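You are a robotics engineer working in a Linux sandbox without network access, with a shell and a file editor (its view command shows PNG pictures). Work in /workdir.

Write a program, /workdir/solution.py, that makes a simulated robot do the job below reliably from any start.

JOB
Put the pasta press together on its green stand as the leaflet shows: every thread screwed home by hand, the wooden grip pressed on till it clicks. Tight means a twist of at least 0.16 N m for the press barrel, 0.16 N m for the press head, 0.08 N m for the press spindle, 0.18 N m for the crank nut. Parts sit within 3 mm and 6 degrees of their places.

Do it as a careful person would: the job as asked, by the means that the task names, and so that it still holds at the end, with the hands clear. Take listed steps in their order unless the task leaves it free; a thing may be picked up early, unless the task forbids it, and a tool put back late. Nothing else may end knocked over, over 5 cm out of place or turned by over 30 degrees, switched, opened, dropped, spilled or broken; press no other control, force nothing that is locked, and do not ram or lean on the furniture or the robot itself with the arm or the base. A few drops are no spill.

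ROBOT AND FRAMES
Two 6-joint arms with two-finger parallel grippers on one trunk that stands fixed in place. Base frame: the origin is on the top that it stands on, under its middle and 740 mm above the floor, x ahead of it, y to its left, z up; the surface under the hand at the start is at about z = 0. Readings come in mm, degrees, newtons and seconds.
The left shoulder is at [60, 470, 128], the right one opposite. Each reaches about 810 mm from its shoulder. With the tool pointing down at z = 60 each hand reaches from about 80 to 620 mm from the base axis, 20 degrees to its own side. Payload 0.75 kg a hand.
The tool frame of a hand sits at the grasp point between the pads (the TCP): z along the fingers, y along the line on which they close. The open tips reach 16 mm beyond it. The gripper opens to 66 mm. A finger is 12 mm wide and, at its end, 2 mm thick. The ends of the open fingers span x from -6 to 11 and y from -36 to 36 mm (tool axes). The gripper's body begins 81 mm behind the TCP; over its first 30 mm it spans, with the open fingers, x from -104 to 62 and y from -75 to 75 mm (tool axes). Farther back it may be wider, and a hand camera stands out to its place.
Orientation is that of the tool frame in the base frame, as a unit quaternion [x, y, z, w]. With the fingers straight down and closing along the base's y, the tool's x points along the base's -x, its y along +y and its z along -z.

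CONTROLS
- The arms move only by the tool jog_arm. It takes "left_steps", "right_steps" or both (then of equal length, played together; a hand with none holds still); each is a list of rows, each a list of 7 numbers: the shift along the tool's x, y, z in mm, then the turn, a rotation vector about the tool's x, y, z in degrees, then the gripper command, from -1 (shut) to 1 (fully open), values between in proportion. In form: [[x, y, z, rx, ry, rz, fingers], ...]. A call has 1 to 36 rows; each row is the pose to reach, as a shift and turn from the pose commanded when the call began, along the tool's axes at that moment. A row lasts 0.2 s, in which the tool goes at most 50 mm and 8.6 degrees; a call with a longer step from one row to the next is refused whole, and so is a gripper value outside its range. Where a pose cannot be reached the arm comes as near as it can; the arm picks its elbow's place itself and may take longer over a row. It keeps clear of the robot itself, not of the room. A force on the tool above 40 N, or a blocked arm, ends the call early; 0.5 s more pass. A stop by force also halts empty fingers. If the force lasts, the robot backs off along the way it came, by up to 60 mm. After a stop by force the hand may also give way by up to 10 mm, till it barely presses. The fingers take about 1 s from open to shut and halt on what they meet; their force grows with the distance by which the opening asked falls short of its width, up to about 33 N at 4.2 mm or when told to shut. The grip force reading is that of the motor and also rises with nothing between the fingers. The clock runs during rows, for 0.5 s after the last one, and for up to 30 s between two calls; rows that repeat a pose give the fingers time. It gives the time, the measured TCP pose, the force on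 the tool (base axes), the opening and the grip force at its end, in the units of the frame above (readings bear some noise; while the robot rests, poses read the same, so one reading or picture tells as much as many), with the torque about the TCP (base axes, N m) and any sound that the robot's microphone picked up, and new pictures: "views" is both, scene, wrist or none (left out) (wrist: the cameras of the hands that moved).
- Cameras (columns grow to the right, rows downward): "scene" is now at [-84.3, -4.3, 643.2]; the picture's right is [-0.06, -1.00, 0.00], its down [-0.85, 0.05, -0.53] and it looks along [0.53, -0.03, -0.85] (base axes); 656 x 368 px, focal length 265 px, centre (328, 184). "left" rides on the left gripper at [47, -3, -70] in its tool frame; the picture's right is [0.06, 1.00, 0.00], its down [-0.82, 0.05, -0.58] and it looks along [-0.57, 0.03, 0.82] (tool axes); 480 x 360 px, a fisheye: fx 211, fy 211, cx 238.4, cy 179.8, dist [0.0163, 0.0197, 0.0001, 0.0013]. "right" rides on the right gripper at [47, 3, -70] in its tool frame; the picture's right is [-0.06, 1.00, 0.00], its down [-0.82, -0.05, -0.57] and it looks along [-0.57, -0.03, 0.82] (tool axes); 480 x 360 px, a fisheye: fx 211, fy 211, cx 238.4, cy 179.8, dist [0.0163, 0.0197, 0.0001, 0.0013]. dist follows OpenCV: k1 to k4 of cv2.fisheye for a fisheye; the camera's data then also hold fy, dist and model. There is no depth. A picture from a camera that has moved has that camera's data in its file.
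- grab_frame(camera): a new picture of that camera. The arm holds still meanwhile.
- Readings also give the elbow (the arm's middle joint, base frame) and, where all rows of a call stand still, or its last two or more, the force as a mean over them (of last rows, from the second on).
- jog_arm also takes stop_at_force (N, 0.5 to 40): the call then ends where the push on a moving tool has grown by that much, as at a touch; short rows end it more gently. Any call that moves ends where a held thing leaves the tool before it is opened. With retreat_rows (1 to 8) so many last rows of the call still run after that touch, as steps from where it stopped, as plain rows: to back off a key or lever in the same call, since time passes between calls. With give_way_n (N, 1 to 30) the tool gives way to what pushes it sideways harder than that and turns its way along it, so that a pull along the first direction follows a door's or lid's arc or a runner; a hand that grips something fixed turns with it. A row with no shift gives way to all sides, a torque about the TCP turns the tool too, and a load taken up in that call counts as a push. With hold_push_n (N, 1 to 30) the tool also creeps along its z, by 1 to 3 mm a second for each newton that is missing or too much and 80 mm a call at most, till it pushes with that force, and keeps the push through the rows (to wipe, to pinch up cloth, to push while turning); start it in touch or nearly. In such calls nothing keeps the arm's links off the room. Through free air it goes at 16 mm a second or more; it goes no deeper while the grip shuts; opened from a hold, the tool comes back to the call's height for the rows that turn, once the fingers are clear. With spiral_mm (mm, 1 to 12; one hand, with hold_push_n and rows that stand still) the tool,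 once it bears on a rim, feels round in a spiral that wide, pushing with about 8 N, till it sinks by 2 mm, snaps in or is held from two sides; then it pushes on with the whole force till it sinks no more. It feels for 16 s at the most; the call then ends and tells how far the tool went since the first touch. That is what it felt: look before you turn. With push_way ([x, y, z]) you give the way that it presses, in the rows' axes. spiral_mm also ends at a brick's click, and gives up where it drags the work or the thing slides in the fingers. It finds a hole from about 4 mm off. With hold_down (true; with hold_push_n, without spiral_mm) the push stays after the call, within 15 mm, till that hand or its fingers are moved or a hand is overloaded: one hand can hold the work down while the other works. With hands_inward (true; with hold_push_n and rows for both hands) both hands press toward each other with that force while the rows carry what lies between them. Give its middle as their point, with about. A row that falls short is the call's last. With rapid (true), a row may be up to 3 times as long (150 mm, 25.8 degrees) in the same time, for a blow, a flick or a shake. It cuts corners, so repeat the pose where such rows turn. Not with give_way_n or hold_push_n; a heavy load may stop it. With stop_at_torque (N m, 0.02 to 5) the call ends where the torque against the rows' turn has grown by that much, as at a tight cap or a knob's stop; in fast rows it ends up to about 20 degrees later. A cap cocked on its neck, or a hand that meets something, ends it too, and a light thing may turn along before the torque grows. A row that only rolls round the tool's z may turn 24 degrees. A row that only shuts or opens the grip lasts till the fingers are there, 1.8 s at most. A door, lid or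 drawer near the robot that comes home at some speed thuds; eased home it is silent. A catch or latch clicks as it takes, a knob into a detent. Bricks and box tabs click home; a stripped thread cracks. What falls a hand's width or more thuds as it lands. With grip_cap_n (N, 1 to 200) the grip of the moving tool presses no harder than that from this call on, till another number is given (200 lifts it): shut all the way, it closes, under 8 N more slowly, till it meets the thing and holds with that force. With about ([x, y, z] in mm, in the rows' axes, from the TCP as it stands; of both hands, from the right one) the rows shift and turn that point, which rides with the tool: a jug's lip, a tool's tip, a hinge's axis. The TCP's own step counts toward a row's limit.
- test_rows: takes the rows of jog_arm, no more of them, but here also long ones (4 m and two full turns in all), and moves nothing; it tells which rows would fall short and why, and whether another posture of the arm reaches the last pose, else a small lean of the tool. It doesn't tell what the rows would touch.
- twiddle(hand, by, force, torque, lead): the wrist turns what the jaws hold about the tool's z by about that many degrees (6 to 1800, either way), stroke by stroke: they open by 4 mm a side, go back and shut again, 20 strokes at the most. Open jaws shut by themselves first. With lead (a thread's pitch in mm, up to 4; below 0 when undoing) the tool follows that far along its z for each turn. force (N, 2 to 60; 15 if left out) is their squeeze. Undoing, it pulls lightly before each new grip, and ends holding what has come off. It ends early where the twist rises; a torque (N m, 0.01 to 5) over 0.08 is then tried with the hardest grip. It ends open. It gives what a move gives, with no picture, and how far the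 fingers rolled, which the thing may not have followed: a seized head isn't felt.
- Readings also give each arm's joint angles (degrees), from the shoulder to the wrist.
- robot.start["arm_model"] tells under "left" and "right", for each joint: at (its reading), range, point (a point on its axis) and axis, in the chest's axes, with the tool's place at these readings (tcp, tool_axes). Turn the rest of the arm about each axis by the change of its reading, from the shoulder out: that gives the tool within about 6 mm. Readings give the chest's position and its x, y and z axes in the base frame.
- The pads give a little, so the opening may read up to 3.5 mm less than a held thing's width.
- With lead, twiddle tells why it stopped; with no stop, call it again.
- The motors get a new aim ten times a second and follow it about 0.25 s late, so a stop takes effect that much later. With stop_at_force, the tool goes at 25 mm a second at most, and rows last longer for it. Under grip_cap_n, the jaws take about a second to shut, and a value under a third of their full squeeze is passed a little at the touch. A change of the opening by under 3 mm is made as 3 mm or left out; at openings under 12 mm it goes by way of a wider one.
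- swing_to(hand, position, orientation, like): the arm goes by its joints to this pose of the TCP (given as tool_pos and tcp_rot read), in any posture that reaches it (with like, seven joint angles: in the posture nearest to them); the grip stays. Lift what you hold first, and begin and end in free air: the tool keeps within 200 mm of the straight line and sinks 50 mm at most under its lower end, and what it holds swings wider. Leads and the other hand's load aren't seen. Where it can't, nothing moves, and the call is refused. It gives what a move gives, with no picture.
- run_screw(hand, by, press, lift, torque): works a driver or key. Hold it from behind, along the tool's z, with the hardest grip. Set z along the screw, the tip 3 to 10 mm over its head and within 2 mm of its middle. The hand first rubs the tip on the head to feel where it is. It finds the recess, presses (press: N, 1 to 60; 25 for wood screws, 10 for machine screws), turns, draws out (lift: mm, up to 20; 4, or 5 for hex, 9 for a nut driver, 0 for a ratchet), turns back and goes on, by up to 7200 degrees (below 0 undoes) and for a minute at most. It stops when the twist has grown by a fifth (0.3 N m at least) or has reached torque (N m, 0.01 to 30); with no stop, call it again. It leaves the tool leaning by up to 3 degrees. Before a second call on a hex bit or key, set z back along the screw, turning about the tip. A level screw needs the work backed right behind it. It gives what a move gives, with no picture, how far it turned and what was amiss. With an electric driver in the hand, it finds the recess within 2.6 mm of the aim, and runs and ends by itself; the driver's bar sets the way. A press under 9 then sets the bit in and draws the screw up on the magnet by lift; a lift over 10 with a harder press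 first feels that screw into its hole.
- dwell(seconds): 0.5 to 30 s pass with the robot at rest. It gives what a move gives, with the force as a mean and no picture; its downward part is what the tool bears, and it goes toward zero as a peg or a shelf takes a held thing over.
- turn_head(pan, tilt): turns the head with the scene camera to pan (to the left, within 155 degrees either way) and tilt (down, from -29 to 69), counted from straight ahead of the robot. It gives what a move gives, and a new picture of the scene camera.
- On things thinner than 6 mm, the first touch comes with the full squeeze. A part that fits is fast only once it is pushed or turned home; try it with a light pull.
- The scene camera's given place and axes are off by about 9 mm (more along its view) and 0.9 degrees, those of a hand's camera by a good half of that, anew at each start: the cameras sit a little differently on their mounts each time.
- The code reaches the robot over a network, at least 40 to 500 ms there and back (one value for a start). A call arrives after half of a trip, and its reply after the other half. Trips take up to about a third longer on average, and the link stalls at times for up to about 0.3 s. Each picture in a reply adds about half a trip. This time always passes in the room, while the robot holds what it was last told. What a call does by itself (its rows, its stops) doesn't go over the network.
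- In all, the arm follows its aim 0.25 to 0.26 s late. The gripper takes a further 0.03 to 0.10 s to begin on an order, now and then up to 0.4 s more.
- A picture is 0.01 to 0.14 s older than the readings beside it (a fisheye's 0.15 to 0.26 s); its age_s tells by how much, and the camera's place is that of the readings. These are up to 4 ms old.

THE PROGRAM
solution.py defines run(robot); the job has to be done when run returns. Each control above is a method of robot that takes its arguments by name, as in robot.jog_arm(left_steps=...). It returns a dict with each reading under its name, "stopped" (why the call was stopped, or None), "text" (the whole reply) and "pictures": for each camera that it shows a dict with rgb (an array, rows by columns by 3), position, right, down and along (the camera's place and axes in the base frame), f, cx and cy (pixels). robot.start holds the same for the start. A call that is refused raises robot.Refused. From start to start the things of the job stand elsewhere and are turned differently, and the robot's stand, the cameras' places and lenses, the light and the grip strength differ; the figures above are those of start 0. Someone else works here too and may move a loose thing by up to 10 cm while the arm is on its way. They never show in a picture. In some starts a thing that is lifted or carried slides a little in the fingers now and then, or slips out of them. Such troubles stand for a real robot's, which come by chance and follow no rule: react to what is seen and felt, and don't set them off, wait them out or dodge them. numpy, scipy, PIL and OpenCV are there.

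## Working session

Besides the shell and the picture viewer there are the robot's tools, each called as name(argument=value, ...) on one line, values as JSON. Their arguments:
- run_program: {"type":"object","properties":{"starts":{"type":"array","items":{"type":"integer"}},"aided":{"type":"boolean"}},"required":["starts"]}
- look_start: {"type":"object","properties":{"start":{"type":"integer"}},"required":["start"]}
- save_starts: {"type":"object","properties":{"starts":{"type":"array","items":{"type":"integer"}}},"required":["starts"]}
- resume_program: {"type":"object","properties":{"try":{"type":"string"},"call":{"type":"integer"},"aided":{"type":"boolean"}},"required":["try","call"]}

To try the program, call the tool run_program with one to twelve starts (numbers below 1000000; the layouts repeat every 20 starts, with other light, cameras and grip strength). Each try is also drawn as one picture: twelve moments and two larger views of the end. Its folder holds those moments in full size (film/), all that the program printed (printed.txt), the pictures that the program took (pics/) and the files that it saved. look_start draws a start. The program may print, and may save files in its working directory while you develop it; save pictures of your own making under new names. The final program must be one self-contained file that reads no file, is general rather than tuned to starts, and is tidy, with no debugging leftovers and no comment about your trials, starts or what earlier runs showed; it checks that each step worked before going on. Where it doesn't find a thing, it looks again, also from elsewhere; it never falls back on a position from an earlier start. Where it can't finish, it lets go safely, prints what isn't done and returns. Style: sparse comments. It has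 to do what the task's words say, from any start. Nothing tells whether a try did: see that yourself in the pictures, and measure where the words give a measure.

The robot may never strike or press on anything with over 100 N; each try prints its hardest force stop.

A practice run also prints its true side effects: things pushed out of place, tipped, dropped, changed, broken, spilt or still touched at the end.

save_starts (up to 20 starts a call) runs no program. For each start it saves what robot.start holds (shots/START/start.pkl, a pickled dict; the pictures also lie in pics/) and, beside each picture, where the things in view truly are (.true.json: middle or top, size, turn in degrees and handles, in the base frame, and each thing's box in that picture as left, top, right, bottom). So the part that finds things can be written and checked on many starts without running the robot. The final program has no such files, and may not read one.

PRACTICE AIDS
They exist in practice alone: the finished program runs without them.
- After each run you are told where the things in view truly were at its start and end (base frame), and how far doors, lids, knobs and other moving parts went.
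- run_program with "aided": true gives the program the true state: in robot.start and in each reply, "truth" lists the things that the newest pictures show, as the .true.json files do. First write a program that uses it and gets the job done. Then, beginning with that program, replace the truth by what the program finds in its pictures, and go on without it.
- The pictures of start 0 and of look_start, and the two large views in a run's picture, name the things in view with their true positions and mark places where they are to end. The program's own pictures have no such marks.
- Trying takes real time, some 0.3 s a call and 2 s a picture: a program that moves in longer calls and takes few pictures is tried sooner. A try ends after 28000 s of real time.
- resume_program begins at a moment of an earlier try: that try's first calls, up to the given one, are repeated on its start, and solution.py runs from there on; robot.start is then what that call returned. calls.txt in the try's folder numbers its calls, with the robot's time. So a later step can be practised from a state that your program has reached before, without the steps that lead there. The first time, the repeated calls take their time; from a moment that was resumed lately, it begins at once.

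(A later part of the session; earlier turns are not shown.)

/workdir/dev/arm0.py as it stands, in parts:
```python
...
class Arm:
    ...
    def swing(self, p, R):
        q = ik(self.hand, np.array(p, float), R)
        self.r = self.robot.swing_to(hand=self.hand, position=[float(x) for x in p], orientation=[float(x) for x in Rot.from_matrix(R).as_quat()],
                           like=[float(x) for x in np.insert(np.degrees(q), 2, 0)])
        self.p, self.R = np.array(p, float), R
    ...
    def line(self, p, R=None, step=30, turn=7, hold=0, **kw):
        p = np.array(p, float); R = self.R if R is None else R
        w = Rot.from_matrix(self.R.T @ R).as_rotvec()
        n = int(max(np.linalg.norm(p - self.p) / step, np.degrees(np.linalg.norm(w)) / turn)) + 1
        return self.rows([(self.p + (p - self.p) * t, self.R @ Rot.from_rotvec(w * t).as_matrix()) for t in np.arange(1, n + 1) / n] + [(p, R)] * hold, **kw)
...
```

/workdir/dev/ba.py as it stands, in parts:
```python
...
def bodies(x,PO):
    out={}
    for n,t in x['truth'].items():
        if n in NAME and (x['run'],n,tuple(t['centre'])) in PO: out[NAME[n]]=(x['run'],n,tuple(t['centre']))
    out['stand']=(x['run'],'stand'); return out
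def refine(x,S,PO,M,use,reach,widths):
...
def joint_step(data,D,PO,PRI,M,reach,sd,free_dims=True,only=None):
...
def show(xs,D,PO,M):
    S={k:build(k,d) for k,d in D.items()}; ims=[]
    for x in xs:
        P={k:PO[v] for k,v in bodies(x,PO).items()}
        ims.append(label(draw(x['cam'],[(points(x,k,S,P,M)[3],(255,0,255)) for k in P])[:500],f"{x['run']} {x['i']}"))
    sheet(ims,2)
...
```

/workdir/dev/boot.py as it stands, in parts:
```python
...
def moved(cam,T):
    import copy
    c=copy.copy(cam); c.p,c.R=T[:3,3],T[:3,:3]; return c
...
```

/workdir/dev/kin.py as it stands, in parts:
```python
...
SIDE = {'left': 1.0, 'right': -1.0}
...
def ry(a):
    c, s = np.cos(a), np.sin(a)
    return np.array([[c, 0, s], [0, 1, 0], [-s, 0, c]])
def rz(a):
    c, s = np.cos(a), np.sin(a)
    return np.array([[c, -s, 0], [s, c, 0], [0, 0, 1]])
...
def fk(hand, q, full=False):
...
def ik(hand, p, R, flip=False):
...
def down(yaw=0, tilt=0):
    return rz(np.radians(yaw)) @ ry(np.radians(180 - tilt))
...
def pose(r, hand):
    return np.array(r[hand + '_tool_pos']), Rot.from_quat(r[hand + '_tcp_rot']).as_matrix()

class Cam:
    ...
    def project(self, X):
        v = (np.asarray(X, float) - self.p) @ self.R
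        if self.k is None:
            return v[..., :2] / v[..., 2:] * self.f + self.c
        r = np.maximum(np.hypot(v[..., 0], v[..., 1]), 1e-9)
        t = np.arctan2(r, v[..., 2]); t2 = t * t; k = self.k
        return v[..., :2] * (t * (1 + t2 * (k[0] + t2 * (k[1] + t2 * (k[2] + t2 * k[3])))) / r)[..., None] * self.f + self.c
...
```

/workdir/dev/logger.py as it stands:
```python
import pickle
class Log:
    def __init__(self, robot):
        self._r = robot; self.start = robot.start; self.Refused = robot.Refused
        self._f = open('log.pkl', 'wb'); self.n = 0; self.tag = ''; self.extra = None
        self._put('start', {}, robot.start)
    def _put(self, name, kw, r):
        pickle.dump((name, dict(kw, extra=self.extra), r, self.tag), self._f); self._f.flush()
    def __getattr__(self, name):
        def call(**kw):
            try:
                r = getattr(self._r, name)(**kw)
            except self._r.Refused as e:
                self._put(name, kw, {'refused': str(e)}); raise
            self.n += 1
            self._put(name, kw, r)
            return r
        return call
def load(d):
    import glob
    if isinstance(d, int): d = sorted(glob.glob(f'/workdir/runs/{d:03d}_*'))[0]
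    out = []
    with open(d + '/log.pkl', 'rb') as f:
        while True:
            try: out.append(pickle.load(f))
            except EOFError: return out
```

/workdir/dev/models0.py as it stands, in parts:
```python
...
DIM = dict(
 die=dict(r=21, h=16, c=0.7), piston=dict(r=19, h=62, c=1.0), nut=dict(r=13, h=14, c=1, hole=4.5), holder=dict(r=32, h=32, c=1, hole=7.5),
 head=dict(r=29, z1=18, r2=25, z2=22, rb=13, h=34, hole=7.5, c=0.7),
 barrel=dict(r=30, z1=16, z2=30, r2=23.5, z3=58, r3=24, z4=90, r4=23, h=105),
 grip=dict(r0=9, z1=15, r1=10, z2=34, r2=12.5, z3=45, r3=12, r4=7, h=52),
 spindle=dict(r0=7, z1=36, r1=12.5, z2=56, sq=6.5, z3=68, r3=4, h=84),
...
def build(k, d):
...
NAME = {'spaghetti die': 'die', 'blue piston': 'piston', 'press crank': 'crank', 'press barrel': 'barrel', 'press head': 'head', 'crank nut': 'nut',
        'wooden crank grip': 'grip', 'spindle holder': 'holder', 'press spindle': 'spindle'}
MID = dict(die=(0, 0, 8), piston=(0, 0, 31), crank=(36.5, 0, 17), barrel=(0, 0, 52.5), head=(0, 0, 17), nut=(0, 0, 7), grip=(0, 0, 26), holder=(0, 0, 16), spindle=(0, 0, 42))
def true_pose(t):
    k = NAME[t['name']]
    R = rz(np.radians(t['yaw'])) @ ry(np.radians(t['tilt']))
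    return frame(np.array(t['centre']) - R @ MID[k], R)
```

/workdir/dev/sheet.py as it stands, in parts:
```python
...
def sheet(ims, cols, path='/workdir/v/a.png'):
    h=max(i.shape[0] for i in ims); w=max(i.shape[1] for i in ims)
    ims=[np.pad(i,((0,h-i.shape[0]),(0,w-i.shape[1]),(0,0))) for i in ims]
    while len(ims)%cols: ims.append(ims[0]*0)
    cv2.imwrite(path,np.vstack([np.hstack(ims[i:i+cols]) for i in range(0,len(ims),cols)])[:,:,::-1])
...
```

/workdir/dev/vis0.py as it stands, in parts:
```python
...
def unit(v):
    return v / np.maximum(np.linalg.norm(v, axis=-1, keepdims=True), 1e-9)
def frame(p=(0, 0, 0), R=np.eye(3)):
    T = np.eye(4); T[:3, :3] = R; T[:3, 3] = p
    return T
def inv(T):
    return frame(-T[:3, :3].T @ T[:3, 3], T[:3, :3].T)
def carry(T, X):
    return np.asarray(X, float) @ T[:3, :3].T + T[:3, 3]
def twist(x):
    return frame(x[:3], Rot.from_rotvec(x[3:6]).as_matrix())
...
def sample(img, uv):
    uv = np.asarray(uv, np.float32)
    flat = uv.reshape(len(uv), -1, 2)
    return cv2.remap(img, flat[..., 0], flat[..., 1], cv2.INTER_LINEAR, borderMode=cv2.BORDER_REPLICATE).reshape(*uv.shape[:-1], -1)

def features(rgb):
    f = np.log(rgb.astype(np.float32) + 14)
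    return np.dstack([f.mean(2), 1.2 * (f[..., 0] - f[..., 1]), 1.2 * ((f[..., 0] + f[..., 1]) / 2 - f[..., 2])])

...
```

View /workdir/v/a.png

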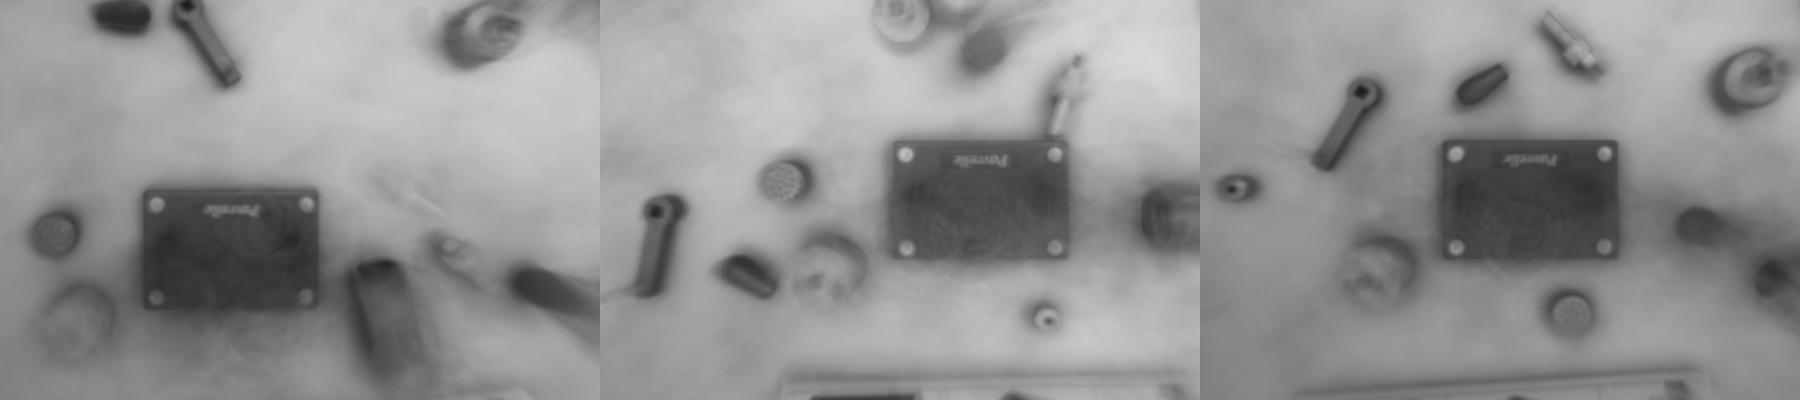

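```bash
cd /workdir/dev; cat > t5.py <<'EOF'
from ba import *
data,D,PO,PRI,M=pickle.load(open('data1.pkl','rb'))
D['stand'].update(a=60,b=87,bx=46.5,by=74.5,br=7,t=9,rz=95,dz=83,d0=68,lz=85,ly0=57,ly1=74,lx=23)
for run,p in (('006_start2',(350,-20)),('006_start4',(300,130)),('006_start9',(300,80))):
    PO[run,'stand']=frame([*p,0]); PRI[run,'stand']=(PO[run,'stand'],np.array([1,1,.02,1e-4,1e-4,.01]))
for reach,sd,only in ((7,4,['stand']),(6,3,['stand']),(6,3,['stand']),(5,2,None),(4,1.5,None),(4,1.2,None)):
    joint_step(data,D,PO,PRI,M,reach,sd,only=only)
for k in D: print(k,D[k])
pickle.dump((data,D,PO,PRI,M),open('data2.pkl','wb'))
show([x for x in data if x['tag']=='stand'][3::15][:6],D,PO,M)
EOF
time python3 t5.py
```

```text
die:0.94/1.67 crank:0.93/1.79 barrel:0.92/1.73 grip:0.92/1.73 holder:0.92/0.87 stand:0.90/1.96 nut:0.93/1.91 piston:0.92/0.95 spindle:0.91/2.11 head:0.93/1.61
crank:0.92/1.33 barrel:0.92/1.13 grip:0.92/1.33 stand:0.90/1.43 die:0.94/1.06 nut:0.92/1.39 holder:0.92/0.63 piston:0.92/0.73 spindle:0.90/1.60 head:0.92/1.16
crank:0.92/1.30 barrel:0.93/1.03 grip:0.92/1.27 stand:0.92/1.19 die:0.94/1.05 nut:0.92/1.41 holder:0.92/0.61 piston:0.92/0.75 spindle:0.90/1.56 head:0.93/1.20
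crank:0.91/1.06 barrel:0.92/0.87 grip:0.90/1.21 stand:0.91/0.78 die:0.92/0.76 nut:0.90/1.09 holder:0.92/0.52 piston:0.92/0.66 spindle:0.87/1.18 head:0.92/0.79
die:0.92/0.63 crank:0.91/0.60 barrel:0.91/0.65 grip:0.90/0.83 stand:0.90/0.59 nut:0.89/0.78 holder:0.91/0.41 piston:0.91/0.55 spindle:0.84/0.96 head:0.91/0.59
die:0.91/0.58 crank:0.91/0.47 barrel:0.91/0.60 grip:0.90/0.67 stand:0.89/0.51 nut:0.88/0.66 holder:0.91/0.39 piston:0.91/0.51 spindle:0.80/0.83 head:0.90/0.50
die {'r': 20.09, 'h': 16.0, 'c': 0.7}
piston {'r': 18.25, 'h': 62.0, 'c': 1.0}
nut {'r': 11.76, 'h': 14.0, 'c': 1, 'hole': 2.95}
holder {'r': 31.48, 'h': 32.0, 'c': 1, 'hole': 6.94}
head {'r': 27.87, 'z1': 18.56, 'r2': 25.09, 'z2': 20.81, 'rb': 12.5, 'h': 31.84, 'hole': 7.25, 'c': 0.7}
barrel {'r': 28.21, 'z1': 13.87, 'z2': 29.11, 'r2': 21.96, 'z3': 56.68, 'r3': 22.77, 'z4': 86.1, 'r4': 22.25, 'h': 101.17}
grip {'r0': 8.31, 'z1': 14.17, 'r1': 12.18, 'z2': 33.0, 'r2': 9.7, 'z3': 45.11, 'r3': 8.62, 'r4': 6.54, 'h': 50.92}
spindle {'r0': 4.97, 'z1': 36.72, 'r1': 11.27, 'z2': 52.71, 'sq': 6.47, 'z3': 68.06, 'r3': 3.76, 'h': 80.91}
crank {'r': 14.48, 'h': 10.39, 'w': 8.07, 't': 9.79, 'L': 86.77, 'px': 76.03, 'pr': 3.68, 'ph': 30.19, 'sq': 5.45}
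stand {'a': 58.9, 'b': 87.02, 't': 9.64, 'bx': 46.3, 'by': 74.38, 'bz': 12.49, 'br': 7.24, 'rr': 22.74, 'rz': 91.3, 'ri': 17.0, 'dz': 81.53, 'dr': 40.32, 'd0': 68.42, 'lx': 18.6, 'ly0': 53.92, 'ly1': 68.99, 'lz': 80.69}
real	0m57.206s
user	0m56.664s
sys	0m0.211s
```

View /workdir/v/a.png

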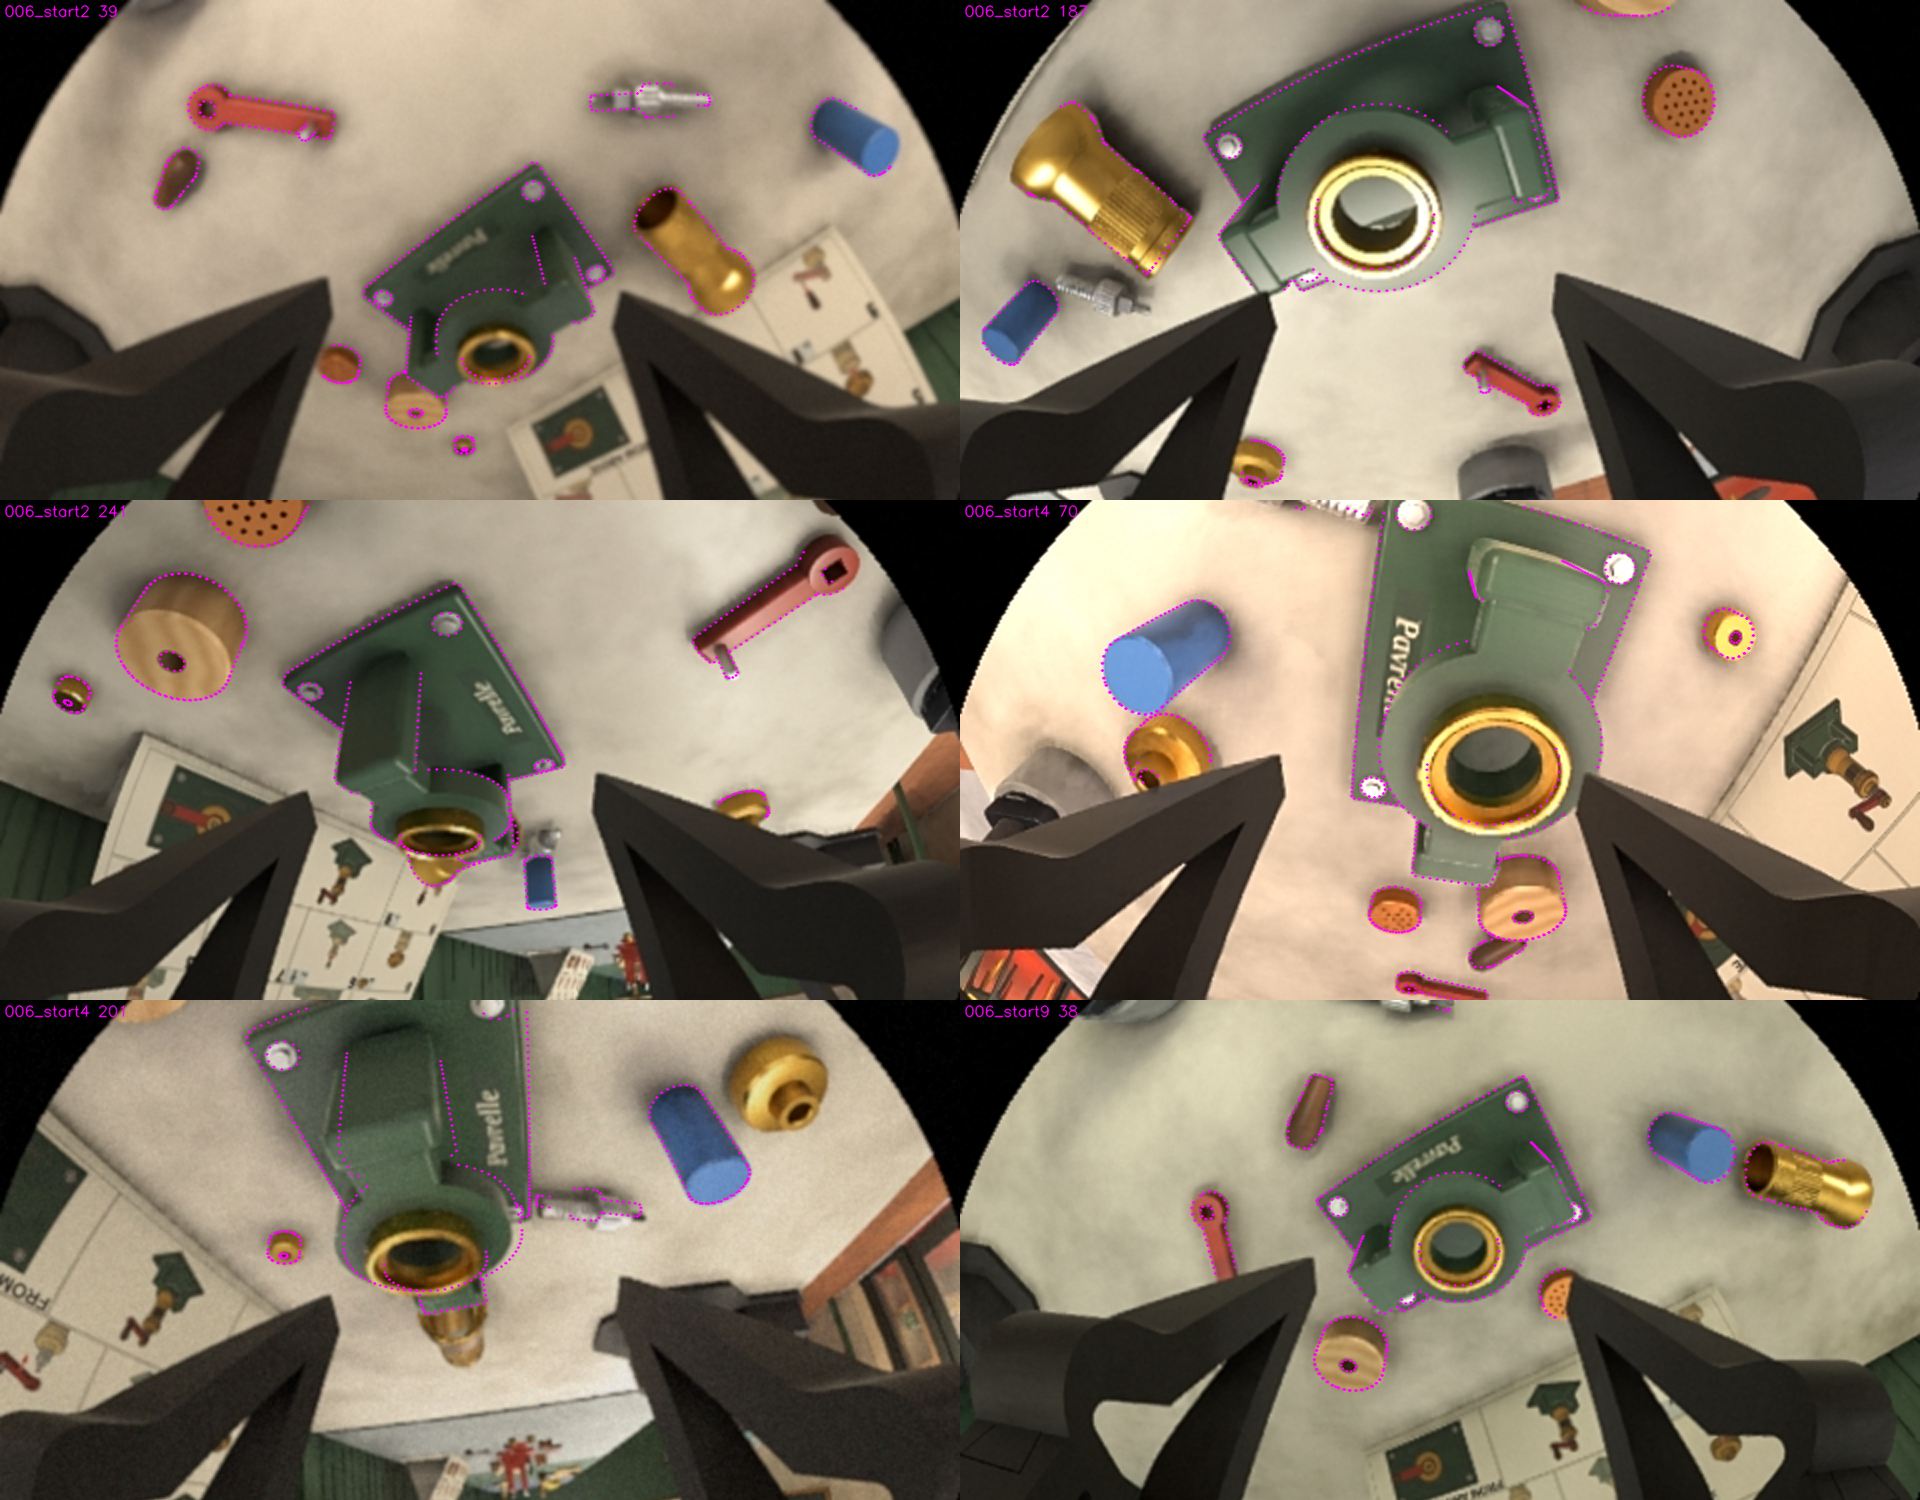

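```bash
cd /workdir/dev; python3 - <<'EOF'
s=open('vis0.py').read()
s=s.replace("""    f = np.log(rgb.astype(np.float32) + 14)
    return np.dstack([f.mean(2), 1.2 * (f[..., 0] - f[..., 1]), 1.2 * ((f[..., 0] + f[..., 1]) / 2 - f[..., 2])])""","""    f = rgb.astype(np.float32) / 130
    return np.dstack([f.mean(2), 1.6 * (f[..., 0] - f[..., 1]), 1.6 * ((f[..., 0] + f[..., 1]) / 2 - f[..., 2])])""")
open('vis0.py','w').write(s)
s=open('models0.py').read()
s=s.replace("R = rz(np.radians(t['yaw'])) @ ry(np.radians(t['tilt']))","R = rz(np.radians(t['yaw'])) @ ry(np.radians(t['tilt'] if k != 'grip' else -t['tilt']))")
open('models0.py','w').write(s)
EOF
cat > t5.py <<'EOF'
from ba import *
data,D,PO,PRI,M=pickle.load(open('data2.pkl','rb'))
D['stand'].update(rr=25,rz=94); D['grip']=dict(DIM['grip']); D['spindle'].update(r0=6,r1=12,z2=54,h=82)
for key in PO:
    if 'grip' in key[1]:
        t=[t for t in load('/workdir/runs/'+key[0])[0][2]['truth'] if t['name']==key[1]][0]
        PO[key]=true_pose(t); PRI[key]=(PO[key],PRI[key][1])
S={k:build(k,d) for k,d in D.items()}
for x in data:
    for reach,w in ((9,(5,4,3,2,1.5)),(4,(2,1.5,1,.8))): refine(x,S,PO,M,set(S)-{'spindle','grip'},reach,w)
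print(np.sort(np.round([x['q'] for x in data],2))[:30])
data=[x for x in data if x['q']>0.8]
for reach,sd,only in ((5,2.5,None),(5,2,None),(4,1.5,None),(4,1.2,None),(4,1,None),(4,1,None)):
    joint_step(data,D,PO,PRI,M,reach,sd,only=only)
for k in D: print(k,D[k])
for k in PO: 
    if 'stand' in k or 'barrel' in k[1]: print(k,PO[k][:3,3],PO[k][:3,2])
pickle.dump((data,D,PO,PRI,M),open('data3.pkl','wb'))
EOF
time python3 t5.py
cat > t6.py <<'EOF'
from ba import *
data,D,PO,PRI,M=pickle.load(open('data3.pkl','rb'))
def grav(h,q):
    p,R,P,A=fk(h,q,True); w=P[4]
    ms=[((P[1]+P[2])/2,0.8,2),((P[2]+w)/2,0.8,4),(w+R[:,2]*90,0.9,6)]
    return np.array([sum(A[j]@np.cross(c-P[j],[0,0,-9.81e-3*m]) for c,m,n in ms if j<n) for j in range(6)])
for run in sorted({x['run'] for x in data}):
  for h in SIDE:
    X=[x for x in data if x['run']==run and x['hand']==h and x['m']>150]
    pre=[]
    for x in X:
        p,R=pose(x['r'],h); T=frame(p,R); pre.append(inv(T)@frame(x['cam'].p,x['cam'].R))
    M0=frame(np.mean([m[:3,3] for m in pre],0),Rot.from_matrix([m[:3,:3] for m in pre]).mean().as_matrix())
    Q=[];
    for x in X:
        T=frame(x['cam'].p,x['cam'].R)@inv(M0); Q.append(ik(h,T[:3,3],T[:3,:3]))
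    G=[grav(h,q) for q in Q]; Sg=[np.sign(ik(h,*x['extra']['cmd'])-q) for x,q in zip(X,Q)]
    def res(v,mode):
        out=[]
        for x,q,g in zip(X,Q,G):
            T=frame(*fk(h,q+v[:6]+(v[12:18]*g if mode>0 else 0)+(v[18:24]*np.tanh(g/0.1) if mode>1 else 0)))@M0@twist(v[6:12])
            e=np.r_[T[:3,3]-x['T'][:3,3],np.degrees(Rot.from_matrix(T[:3,:3]@x['T'][:3,:3].T).as_rotvec())*4]; out.append(e)
        return np.r_[np.ravel(out),v[:6]/0.05,v[6:9]/5,v[9:12]/0.006,v[12:]/0.03]
    print(run,h,len(X),M0[:3,3],np.std([m[:3,3] for m in pre],0))
    for mode in (0,1,2):
        v=least_squares(res,np.zeros(24),args=(mode,),loss='soft_l1').x; e=res(v,mode)[:6*len(X)].reshape(-1,6)
        print(' ',np.degrees(v[:6]),v[6:9],np.degrees(v[9:12]),np.degrees(v[12:18]),np.degrees(v[18:]),'| rms',1.48*np.median(np.abs(e),0)/[1,1,1,4,4,4])
EOF
python3 t6.py
```

```text
[0.68 0.81 0.81 0.84 0.84 0.85 0.86 0.86 0.86 0.87 0.87 0.87 0.87 0.87 0.87 0.87 0.87 0.87 0.88 0.88 0.88 0.88 0.88 0.88 0.88 0.88 0.88 0.88 0.88 0.88]
die:0.93/0.54 crank:0.93/0.63 barrel:0.93/0.68 grip:0.92/0.84 stand:0.92/0.65 nut:0.93/0.67 holder:0.92/0.48 piston:0.92/0.40 spindle:0.90/1.25 head:0.93/0.70
die:0.92/0.46 crank:0.92/0.53 barrel:0.92/0.49 grip:0.92/0.42 stand:0.91/0.52 nut:0.92/0.54 holder:0.92/0.39 piston:0.92/0.34 spindle:0.89/1.05 head:0.92/0.55
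die:0.92/0.44 crank:0.92/0.48 barrel:0.92/0.44 grip:0.91/0.40 stand:0.91/0.45 nut:0.91/0.51 holder:0.92/0.36 piston:0.92/0.33 spindle:0.86/0.87 head:0.92/0.48
die:0.92/0.40 crank:0.91/0.43 barrel:0.92/0.41 grip:0.91/0.36 stand:0.90/0.42 nut:0.91/0.43 holder:0.92/0.34 piston:0.92/0.32 spindle:0.83/0.76 head:0.91/0.44
die:0.91/0.37 crank:0.90/0.40 barrel:0.91/0.41 grip:0.91/0.34 stand:0.89/0.39 nut:0.90/0.38 holder:0.91/0.33 piston:0.92/0.32 spindle:0.80/0.70 head:0.90/0.41
die:0.91/0.36 crank:0.90/0.39 barrel:0.91/0.39 grip:0.91/0.34 stand:0.89/0.38 nut:0.90/0.37 holder:0.91/0.33 piston:0.92/0.31 spindle:0.80/0.68 head:0.90/0.39
die {'r': 20.13, 'h': 16.0, 'c': 0.7}
piston {'r': 18.4, 'h': 62.0, 'c': 1.0}
nut {'r': 12.46, 'h': 14.0, 'c': 1, 'hole': 3.55}
holder {'r': 31.58, 'h': 32.0, 'c': 1, 'hole': 7.43}
head {'r': 28.16, 'z1': 18.41, 'r2': 25.1, 'z2': 20.76, 'rb': 12.94, 'h': 33.17, 'hole': 7.75, 'c': 0.7}
barrel {'r': 29.28, 'z1': 12.32, 'z2': 28.79, 'r2': 22.23, 'z3': 54.87, 'r3': 22.84, 'z4': 83.9, 'r4': 23.01, 'h': 103.15}
grip {'r0': 8.13, 'z1': 14.78, 'r1': 9.42, 'z2': 33.97, 'r2': 11.94, 'z3': 44.95, 'r3': 11.51, 'r4': 8.02, 'h': 51.37}
spindle {'r0': 3.88, 'z1': 41.66, 'r1': 11.66, 'z2': 52.49, 'sq': 6.62, 'z3': 68.01, 'r3': 3.1, 'h': 81.06}
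crank {'r': 14.51, 'h': 10.9, 'w': 8.1, 't': 10.24, 'L': 86.89, 'px': 75.82, 'pr': 3.71, 'ph': 29.76, 'sq': 5.91}
stand {'a': 59.05, 'b': 86.9, 't': 10.2, 'bx': 46.15, 'by': 74.15, 'bz': 12.38, 'br': 7.01, 'rr': 25.37, 'rz': 93.95, 'ri': 17.0, 'dz': 82.41, 'dr': 40.04, 'd0': 68.19, 'lx': 18.64, 'ly0': 53.5, 'ly1': 68.81, 'lz': 80.83}
('006_start2', 'press barrel', (413.0, 133.0, 27.0)) [463.36 145.5   30.64] [-0.97 -0.24 -0.08]
('006_start2', 'stand') [350.23 -20.11   0.01] [-0.  0.  1.]
('006_start9', 'press barrel', (398.0, 354.0, 27.0)) [426.47 399.47  30.42] [-0.53 -0.84 -0.06]
('006_start9', 'stand') [299.74  80.35   0.03] [-0.  0.  1.]
('006_start4', 'press barrel', (315.0, 345.0, 27.0)) [311.03 295.31  30.61] [ 0.07  0.99 -0.07]
('006_start4', 'stand') [300.05 130.21   0.05] [0. 0. 1.]
006_start2 left 14 [ 46.85  -2.85 -69.5 ] [0.21 0.4  0.17]
  [ 2.48 -0.1   0.01 -4.16 -2.93  1.68] [-2.56 -3.42  1.93] [-0.15  0.91  0.27] [0. 0. 0. 0. 0. 0.] [0. 0. 0. 0. 0. 0.] | rms [1.46 1.19 0.86 0.16 0.18 0.1 ]
  [ 2.48 -0.46  1.24 -4.15 -2.94  1.66] [-2.59 -3.86  2.2 ] [-0.13  0.93  0.27] [-0.    0.05 -0.33 -0.06  0.61  0.  ] [0. 0. 0. 0. 0. 0.] | rms [1.38 1.33 0.48 0.16 0.19 0.09]
  [ 2.48 -0.31  1.01 -4.15 -2.97  1.67] [-2.58 -3.85  2.08] [-0.12  0.92  0.27] [ 0.    0.04 -0.37  0.46  0.49 -0.  ] [-0.   -0.11  0.35 -0.15  0.06  0.  ] | rms [1.29 1.39 0.46 0.14 0.17 0.09]
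006_start2 right 23 [ 47.12   3.5  -70.32] [0.72 0.47 0.27]
  [-0.83  0.76 -0.76  0.18  2.29 -2.95] [5.52 0.25 0.66] [-0.27  0.16  0.05] [0. 0. 0. 0. 0. 0.] [0. 0. 0. 0. 0. 0.] | rms [0.76 1.16 0.84 0.2  0.23 0.07]
  [-0.83  1.04 -0.06  0.18  2.27 -2.95] [5.51 0.34 0.54] [-0.27  0.17  0.05] [ 0.   -0.04 -0.18 -0.09  0.07  0.  ] [0. 0. 0. 0. 0. 0.] | rms [0.8  1.31 0.58 0.25 0.24 0.07]
  [-0.83  0.77 -0.06  0.18  2.27 -2.95] [5.49 0.35 0.55] [-0.28  0.16  0.05] [-0.   -0.04 -0.18 -0.3   0.13 -0.  ] [ 0.    0.27 -0.02  0.06 -0.01  0.  ] | rms [0.74 1.3  0.58 0.23 0.22 0.06]
006_start4 left 22 [ 46.84  -2.89 -69.61] [0.27 0.57 0.19]
  [ 0.36 -0.39  0.56 -0.28 -0.65  1.68] [2.56 2.45 6.19] [-0.42 -0.62 -0.35] [0. 0. 0. 0. 0. 0.] [0. 0. 0. 0. 0. 0.] | rms [0.87 0.65 0.44 0.17 0.13 0.06]
  [ 0.36 -0.57  2.13 -0.27 -0.56  1.68] [2.61 2.12 6.44] [-0.41 -0.6  -0.35] [-0.    0.03 -0.44 -0.11  0.62  0.  ] [0. 0. 0. 0. 0. 0.] | rms [0.8  0.67 0.43 0.2  0.11 0.06]
  [ 0.36 -0.42  1.63 -0.27 -0.56  1.68] [2.62 2.1  6.44] [-0.41 -0.6  -0.35] [-0.    0.03 -0.45 -0.34  0.69 -0.  ] [-0.   -0.15  0.53  0.04 -0.02  0.  ] | rms [0.81 0.67 0.42 0.19 0.12 0.06]
006_start4 right 18 [ 46.12   3.3  -69.85] [0.22 0.55 0.32]
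  [-1.12 -0.64  0.31  2.68  0.41  1.31] [-0.06 -2.64  0.39] [-0.19  0.28  0.2 ] [0. 0. 0. 0. 0. 0.] [0. 0. 0. 0. 0. 0.] | rms [0.64 0.65 1.02 0.11 0.18 0.12]
  [-1.15 -1.15  0.5   2.7   0.39  1.27] [ 0.07 -2.72  0.95] [-0.24  0.28  0.2 ] [ 0.    0.06 -0.04  0.16  0.43  0.  ] [0. 0. 0. 0. 0. 0.] | rms [0.73 0.6  0.8  0.08 0.17 0.1 ]
  [-1.15 -0.84  0.5   2.72  0.36  1.27] [ 0.01 -2.68  0.94] [-0.25  0.26  0.19] [-0.    0.06 -0.09  0.26  0.19  0.  ] [-0.   -0.29  0.18 -0.03  0.11  0.  ] | rms [0.72 0.57 0.84 0.1  0.18 0.11]
006_start9 left 25 [ 46.78  -2.64 -69.54] [0.48 0.58 0.24]
  [-0.34 -0.44  0.68  1.12  0.01  1.05] [  0.19   5.55 -10.21] [-0.31 -0.43 -0.26] [0. 0. 0. 0. 0. 0.] [0. 0. 0. 0. 0. 0.] | rms [0.75 0.57 0.68 0.14 0.12 0.05]
  [-0.34 -0.58  2.8   1.11  0.03  1.05] [  0.19   5.42 -10.17] [-0.3  -0.43 -0.26] [-0.    0.02 -0.57 -0.2   0.73  0.  ] [0. 0. 0. 0. 0. 0.] | rms [0.81 0.61 0.54 0.13 0.12 0.05]
  [-0.34 -0.41  2.33  1.11  0.01  1.05] [  0.2    5.47 -10.22] [-0.3  -0.43 -0.26] [-0.    0.02 -0.63 -0.11  1.12  0.  ] [-0.   -0.15  0.7  -0.02 -0.09  0.  ] | rms [0.84 0.6  0.56 0.12 0.12 0.05]
006_start9 right 21 [ 46.45   3.81 -70.15] [0.5  0.33 0.28]
  [ 0.23  0.18 -0.09 -0.4  -0.39  2.45] [ 4.75 -3.01  9.84] [-0.23 -0.56 -0.23] [0. 0. 0. 0. 0. 0.] [0. 0. 0. 0. 0. 0.] | rms [0.79 0.54 0.5  0.07 0.09 0.06]
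  [ 0.24 -0.1   0.05 -0.41 -0.43  2.46] [ 4.69 -3.14  9.93] [-0.22 -0.55 -0.22] [ 0.    0.03 -0.03 -0.04  0.28  0.  ] [0. 0. 0. 0. 0. 0.] | rms [0.84 0.54 0.39 0.04 0.08 0.05]
  [ 0.24 -0.08  0.   -0.43 -0.41  2.47] [ 4.72 -3.2   9.88] [-0.19 -0.53 -0.22] [-0.    0.03 -0.02 -0.    0.47 -0.  ] [ 0.   -0.03  0.   -0.05 -0.1   0.  ] | rms [0.83 0.55 0.4  0.06 0.07 0.05]
real	1m22.713s
user	1m21.908s
sys	0m0.209s
```

```bash
cd /workdir/dev
cat > t7.py <<'EOF'
from ba import *
def grav(h,q):
    p,R,P,A=fk(h,q,True); w=P[4]
    ms=[((P[1]+P[2])/2,0.8,2),((P[2]+w)/2,0.8,4),(w+R[:,2]*90,0.9,6)]
    return np.array([sum(A[j]@np.cross(c-P[j],[0,0,-9.81e-3*m]) for c,m,n in ms if j<n) for j in range(6)])
for run in ('006_start2','006_start4','006_start9'):
    L=load('/workdir/runs/'+run)
    for h in SIDE:
        rows=[]; prev=None
        for n,kw,r,tag in L:
            if n=='jog_arm' and kw['extra']['hand']==h:
                qc=ik(h,*kw['extra']['cmd']); q=ik(h,*pose(r,h))
                if prev is not None and not tag.startswith('grip'):
                    st=kw[h+'_steps']; held=len(st)>3 and st[-1]==st[-2]
                    rows.append((np.degrees(q-qc),grav(h,q),np.degrees(qc-prev),held))
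                prev=qc
        print(run,h)
        for j in range(6):
          o=''
          for held in (0,1):
            R=[r for r in rows if r[3]==held and abs(r[2][j])>2]
            if len(R)<5: continue
            A=np.array([[1,r[1][j],np.sign(r[2][j])] for r in R]); y=np.array([r[0][j] for r in R]); c=np.linalg.lstsq(np.vstack([A,np.eye(3)*0.05]),np.r_[y,0,0,0],rcond=None)[0]
            o+=f' | held{held} n={len(R)} {c} sd {np.std(y-A@c):.2f}'
          print('  ',j,o)
EOF
python3 t7.py
cat > t8.py <<'EOF'
from ba import *
data,D,PO,PRI,M=pickle.load(open('data3.pkl','rb'))
ims=[]
for name,n in (('press spindle',4),('press barrel',2),('wooden crank grip',1)):
  c=[]
  for x in data:
    K=bodies(x,PO); k=NAME[name]
    if k not in K: continue
    T=PO[K[k]] if k!='spindle' else PRI[K[k]][0]; cam=moved(x['cam'],x['T']); mid=carry(T,MID[k]); u=cam.project(mid)
    v=unit(cam.p-mid)
    if 30<u[1]<130 and 120<u[0]<360 and abs(v@T[:3,2])<0.4: c.append((np.linalg.norm(cam.p-mid),x['i'],x,T,cam,v))
  for d,_,x,T,cam,v in sorted(c,key=lambda a:a[0])[:n]:
    side=unit(np.cross(v,T[:3,2])); s=7; gz,gr=np.meshgrid(np.arange(-10,115,1/s),np.arange(-33,33,1/s) if k=='barrel' else np.arange(-20,20,1/s))
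    im=sample(cam.rgb,cam.project(T[:3,3]+gz[...,None]*T[:3,2]+gr[...,None]*side)).copy()
    for z in range(0,111,10): cv2.line(im,((z+10)*s,0),((z+10)*s,25),(255,0,255),1); cv2.putText(im,str(z),((z+10)*s+2,40),0,0.45,(255,0,255))
    for r in range(-30,31,5): cv2.line(im,(0,im.shape[0]//2+r*s),(25,im.shape[0]//2+r*s),(255,0,255),1)
    ims.append(im)
sheet(ims,2)
EOF
python3 t8.py
```

```text
006_start2 left
   0  | held0 n=33 [-0.   0.  -0.1] sd 0.15
   1  | held0 n=45 [ 0.12  0.11 -0.82] sd 0.31 | held1 n=11 [-0.19  0.08 -0.19] sd 0.16
   2  | held0 n=56 [-0.44  0.26 -0.63] sd 0.51 | held1 n=17 [-0.08  0.07 -0.08] sd 0.41
   3  | held0 n=38 [ 0.03  0.79 -0.27] sd 0.16
   4  | held0 n=54 [-0.12  1.04 -0.27] sd 0.33 | held1 n=17 [ 0.14 -0.44 -0.14] sd 0.30
   5  | held0 n=44 [ 0.01 -0.   -0.24] sd 0.23 | held1 n=6 [-0.14  0.   -0.32] sd 0.24
006_start2 right
   0  | held0 n=28 [-0.02  0.   -0.09] sd 0.16
   1  | held0 n=42 [-0.09  0.15 -0.69] sd 0.27 | held1 n=9 [-0.11  0.07 -0.11] sd 0.17
   2  | held0 n=47 [-0.78  0.34 -0.51] sd 0.54 | held1 n=12 [ 0.44 -0.21  0.44] sd 0.23
   3  | held0 n=39 [ 0.02  0.59 -0.23] sd 0.15 | held1 n=6 [ 0.25 -3.22 -1.27] sd 0.19
   4  | held0 n=46 [-0.1   0.9  -0.18] sd 0.33 | held1 n=12 [ 0.06  1.48 -0.06] sd 0.22
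   5  | held0 n=44 [-0.02 -0.   -0.3 ] sd 0.24 | held1 n=9 [-0.18  0.   -0.06] sd 0.35
006_start4 left
   0  | held0 n=33 [ 0.04  0.   -0.17] sd 0.15
   1  | held0 n=47 [-0.01  0.14 -0.63] sd 0.20 | held1 n=12 [ 0.13 -0.03  0.13] sd 0.12
   2  | held0 n=50 [ 1.13 -0.17 -0.55] sd 0.22 | held1 n=14 [-0.72  0.42 -0.72] sd 0.26
   3  | held0 n=44 [-0.07  0.52 -0.25] sd 0.18 | held1 n=9 [-0.04  0.86 -0.11] sd 0.14
   4  | held0 n=51 [-0.06  0.02 -0.21] sd 0.16 | held1 n=14 [ 0.08  0.36 -0.08] sd 0.25
   5  | held0 n=50 [ 0.08  0.   -0.31] sd 0.21 | held1 n=11 [ 0.1   0.   -0.15] sd 0.26
006_start4 right
   0  | held0 n=30 [ 0.    0.   -0.05] sd 0.14
   1  | held0 n=38 [ 0.17  0.1  -0.78] sd 0.21 | held1 n=8 [-0.07  0.06 -0.07] sd 0.16
   2  | held0 n=48 [-1.42  0.52 -0.69] sd 0.55 | held1 n=15 [-1.1   0.61 -1.1 ] sd 0.33
   3  | held0 n=33 [-0.04  0.43 -0.39] sd 0.24
   4  | held0 n=49 [-0.05  0.29 -0.35] sd 0.35 | held1 n=15 [ 0.15  0.03 -0.15] sd 0.26
   5  | held0 n=42 [-0.02  0.   -0.27] sd 0.25 | held1 n=8 [ 0.05 -0.   -0.13] sd 0.30
006_start9 left
   0  | held0 n=33 [ 0.02  0.   -0.12] sd 0.12
   1  | held0 n=53 [-0.46  0.2  -0.73] sd 0.17 | held1 n=15 [-0.11  0.06 -0.11] sd 0.10
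   2  | held0 n=55 [ 0.37  0.05 -0.54] sd 0.18 | held1 n=17 [ 0.12 -0.03  0.12] sd 0.16
   3  | held0 n=45 [-0.01  0.73 -0.23] sd 0.16 | held1 n=5 [-0.29 -1.2  -0.29] sd 0.19
   4  | held0 n=54 [-0.09  0.14 -0.29] sd 0.18 | held1 n=17 [ 0.06  0.25 -0.06] sd 0.18
   5  | held0 n=51 [ 0.04 -0.   -0.27] sd 0.21 | held1 n=11 [ 0.11  0.   -0.07] sd 0.25
006_start9 right
   0  | held0 n=29 [ 0.03  0.   -0.07] sd 0.10
   1  | held0 n=33 [-0.17  0.14 -0.91] sd 0.27 | held1 n=5 [-1.04  0.24 -0.3 ] sd 0.07
   2  | held0 n=39 [ 3.72 -0.77 -0.59] sd 0.43 | held1 n=10 [-0.12  0.14 -0.12] sd 0.35
   3  | held0 n=32 [-0.01  0.56 -0.33] sd 0.15
   4  | held0 n=41 [-0.23  0.71 -0.34] sd 0.25 | held1 n=11 [ 0.    0.95 -0.  ] sd 0.21
   5  | held0 n=36 [ 0.03  0.   -0.31] sd 0.16 | held1 n=6 [ 0.16 -0.   -0.16] sd 0.21
```

View /workdir/v/a.png

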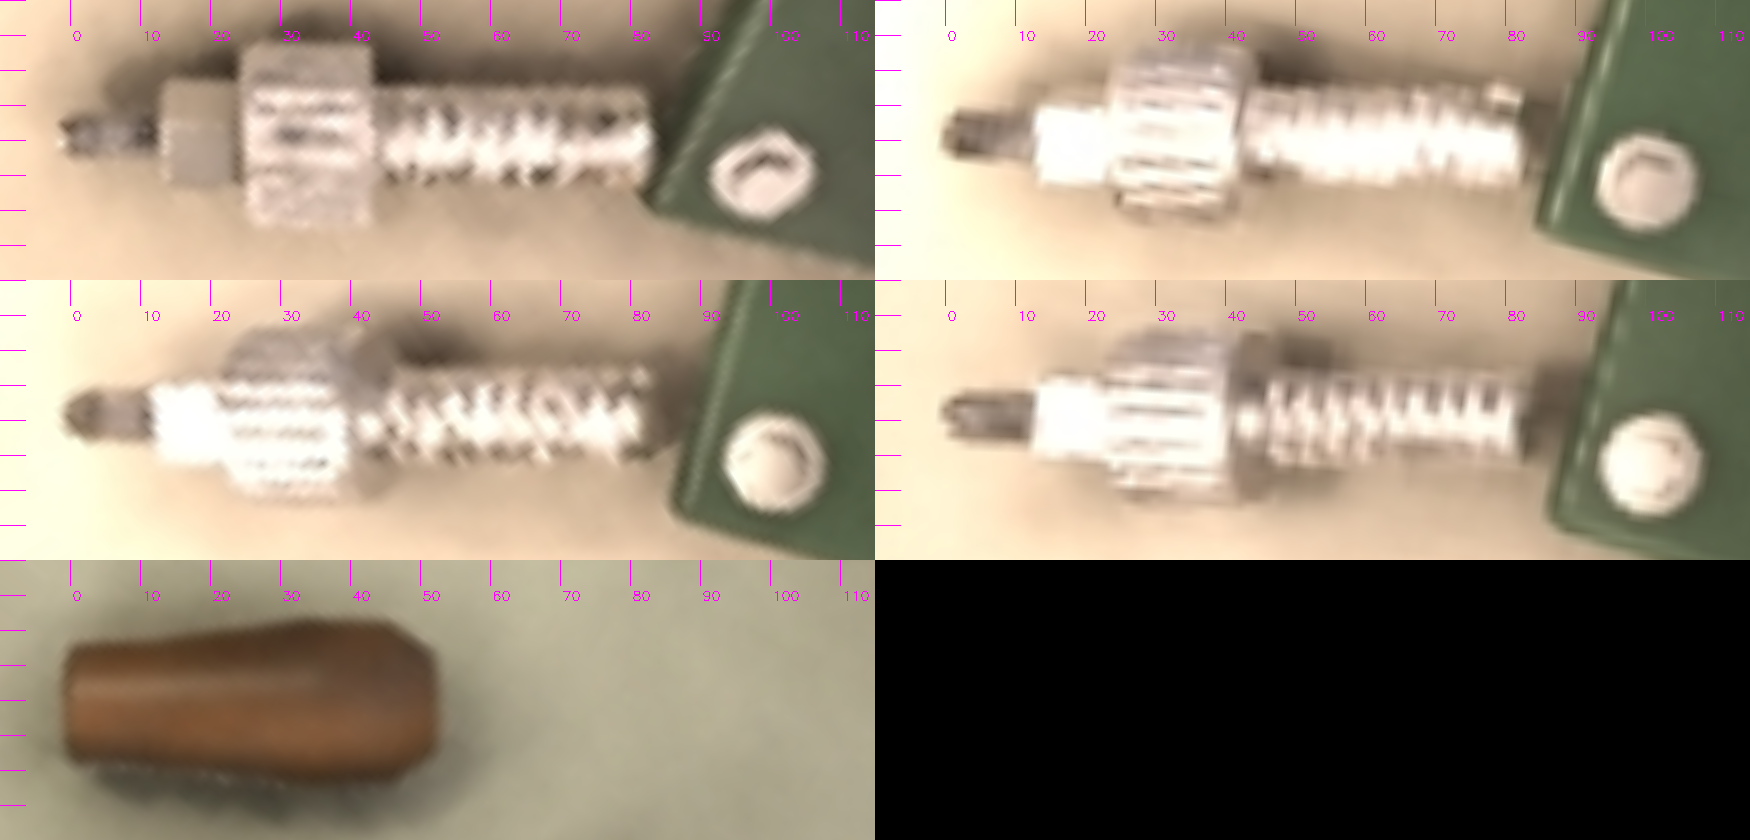

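```bash
cd /workdir
cat > solution.py <<'EOF'
import sys; sys.path.insert(0, '/workdir/dev')
from arm0 import *
from logger import Log
np.set_printoptions(precision=2, suppress=True, linewidth=200, sign=' ')

def run(robot):
    robot = Log(robot)
    A = {h: Arm(robot, h) for h in SIDE}
    A['left'].swing([230, 400, 260], down(-20))
    a = A['right']; h = 'right'
    P = np.array([330, -20, 170.]); R = down(60)
    a.swing(P, R)
    def show(tag, r=None):
        r = r or a.r
        p, Rm = pose(r, h)
        print(tag, 't', r['t'], 'cmd', a.p - P, 'got', p - P, 'dq', np.degrees(ik(h, p, Rm) - ik(h, a.p, a.R)), 'F', np.array(r[h + '_contact_force']), r['stopped'] or '')
    show('swing')
    for s in (0.5, 1, 2, 4, 8, 16):
        show('dwell', robot.dwell(seconds=s))
    for d in [2] * 10 + [-2] * 12:
        a.line(a.p + [0, 0, d]); show('z')
    for d in [1] * 5 + [-1] * 6:
        a.line(a.p + np.array([0.86, -0.5, 0]) * d); show('side')
    for k in range(3):
        a.line(P + np.array([[0, 0, 20], [0, -20, -20], [20, 0, 0]][k]))
        q = ik(h, P, R)
        amp = np.radians([0.3, 1.6, 1.4, 0.8, 0.8, 0.8])
        a.rows([fk(h, q + amp * (1 - i / 14) * (1, 1, -1, -1)[i % 4]) for i in range(15)]); show('dither')
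    print(a.r['text'])
    P = np.array([200, -300, 60.])
    a.line([200, -300, 170]); a.grip = -1; a.line(P, hold=4); show('above')
    a.line(P - [0, 0, 60], step=3, stop_at_force=6); show('touch'); print(a.r['text'])
    a.line(a.p, hold=2); show('still')
    a.line(a.p + [0, 0, 40], hold=2); show('up40')
    a.line(a.p, hold=15, hold_push_n=8); show('push'); print(a.r['text'][:300], a.r.keys())
    a.line(a.p, hold=15, hold_push_n=8); show('push')
    a.line(a.p, hold=2); show('still')
    a.line(a.p + [0, 0, 40], hold=2); show('up40')
EOF
```

```text
(no output)
```

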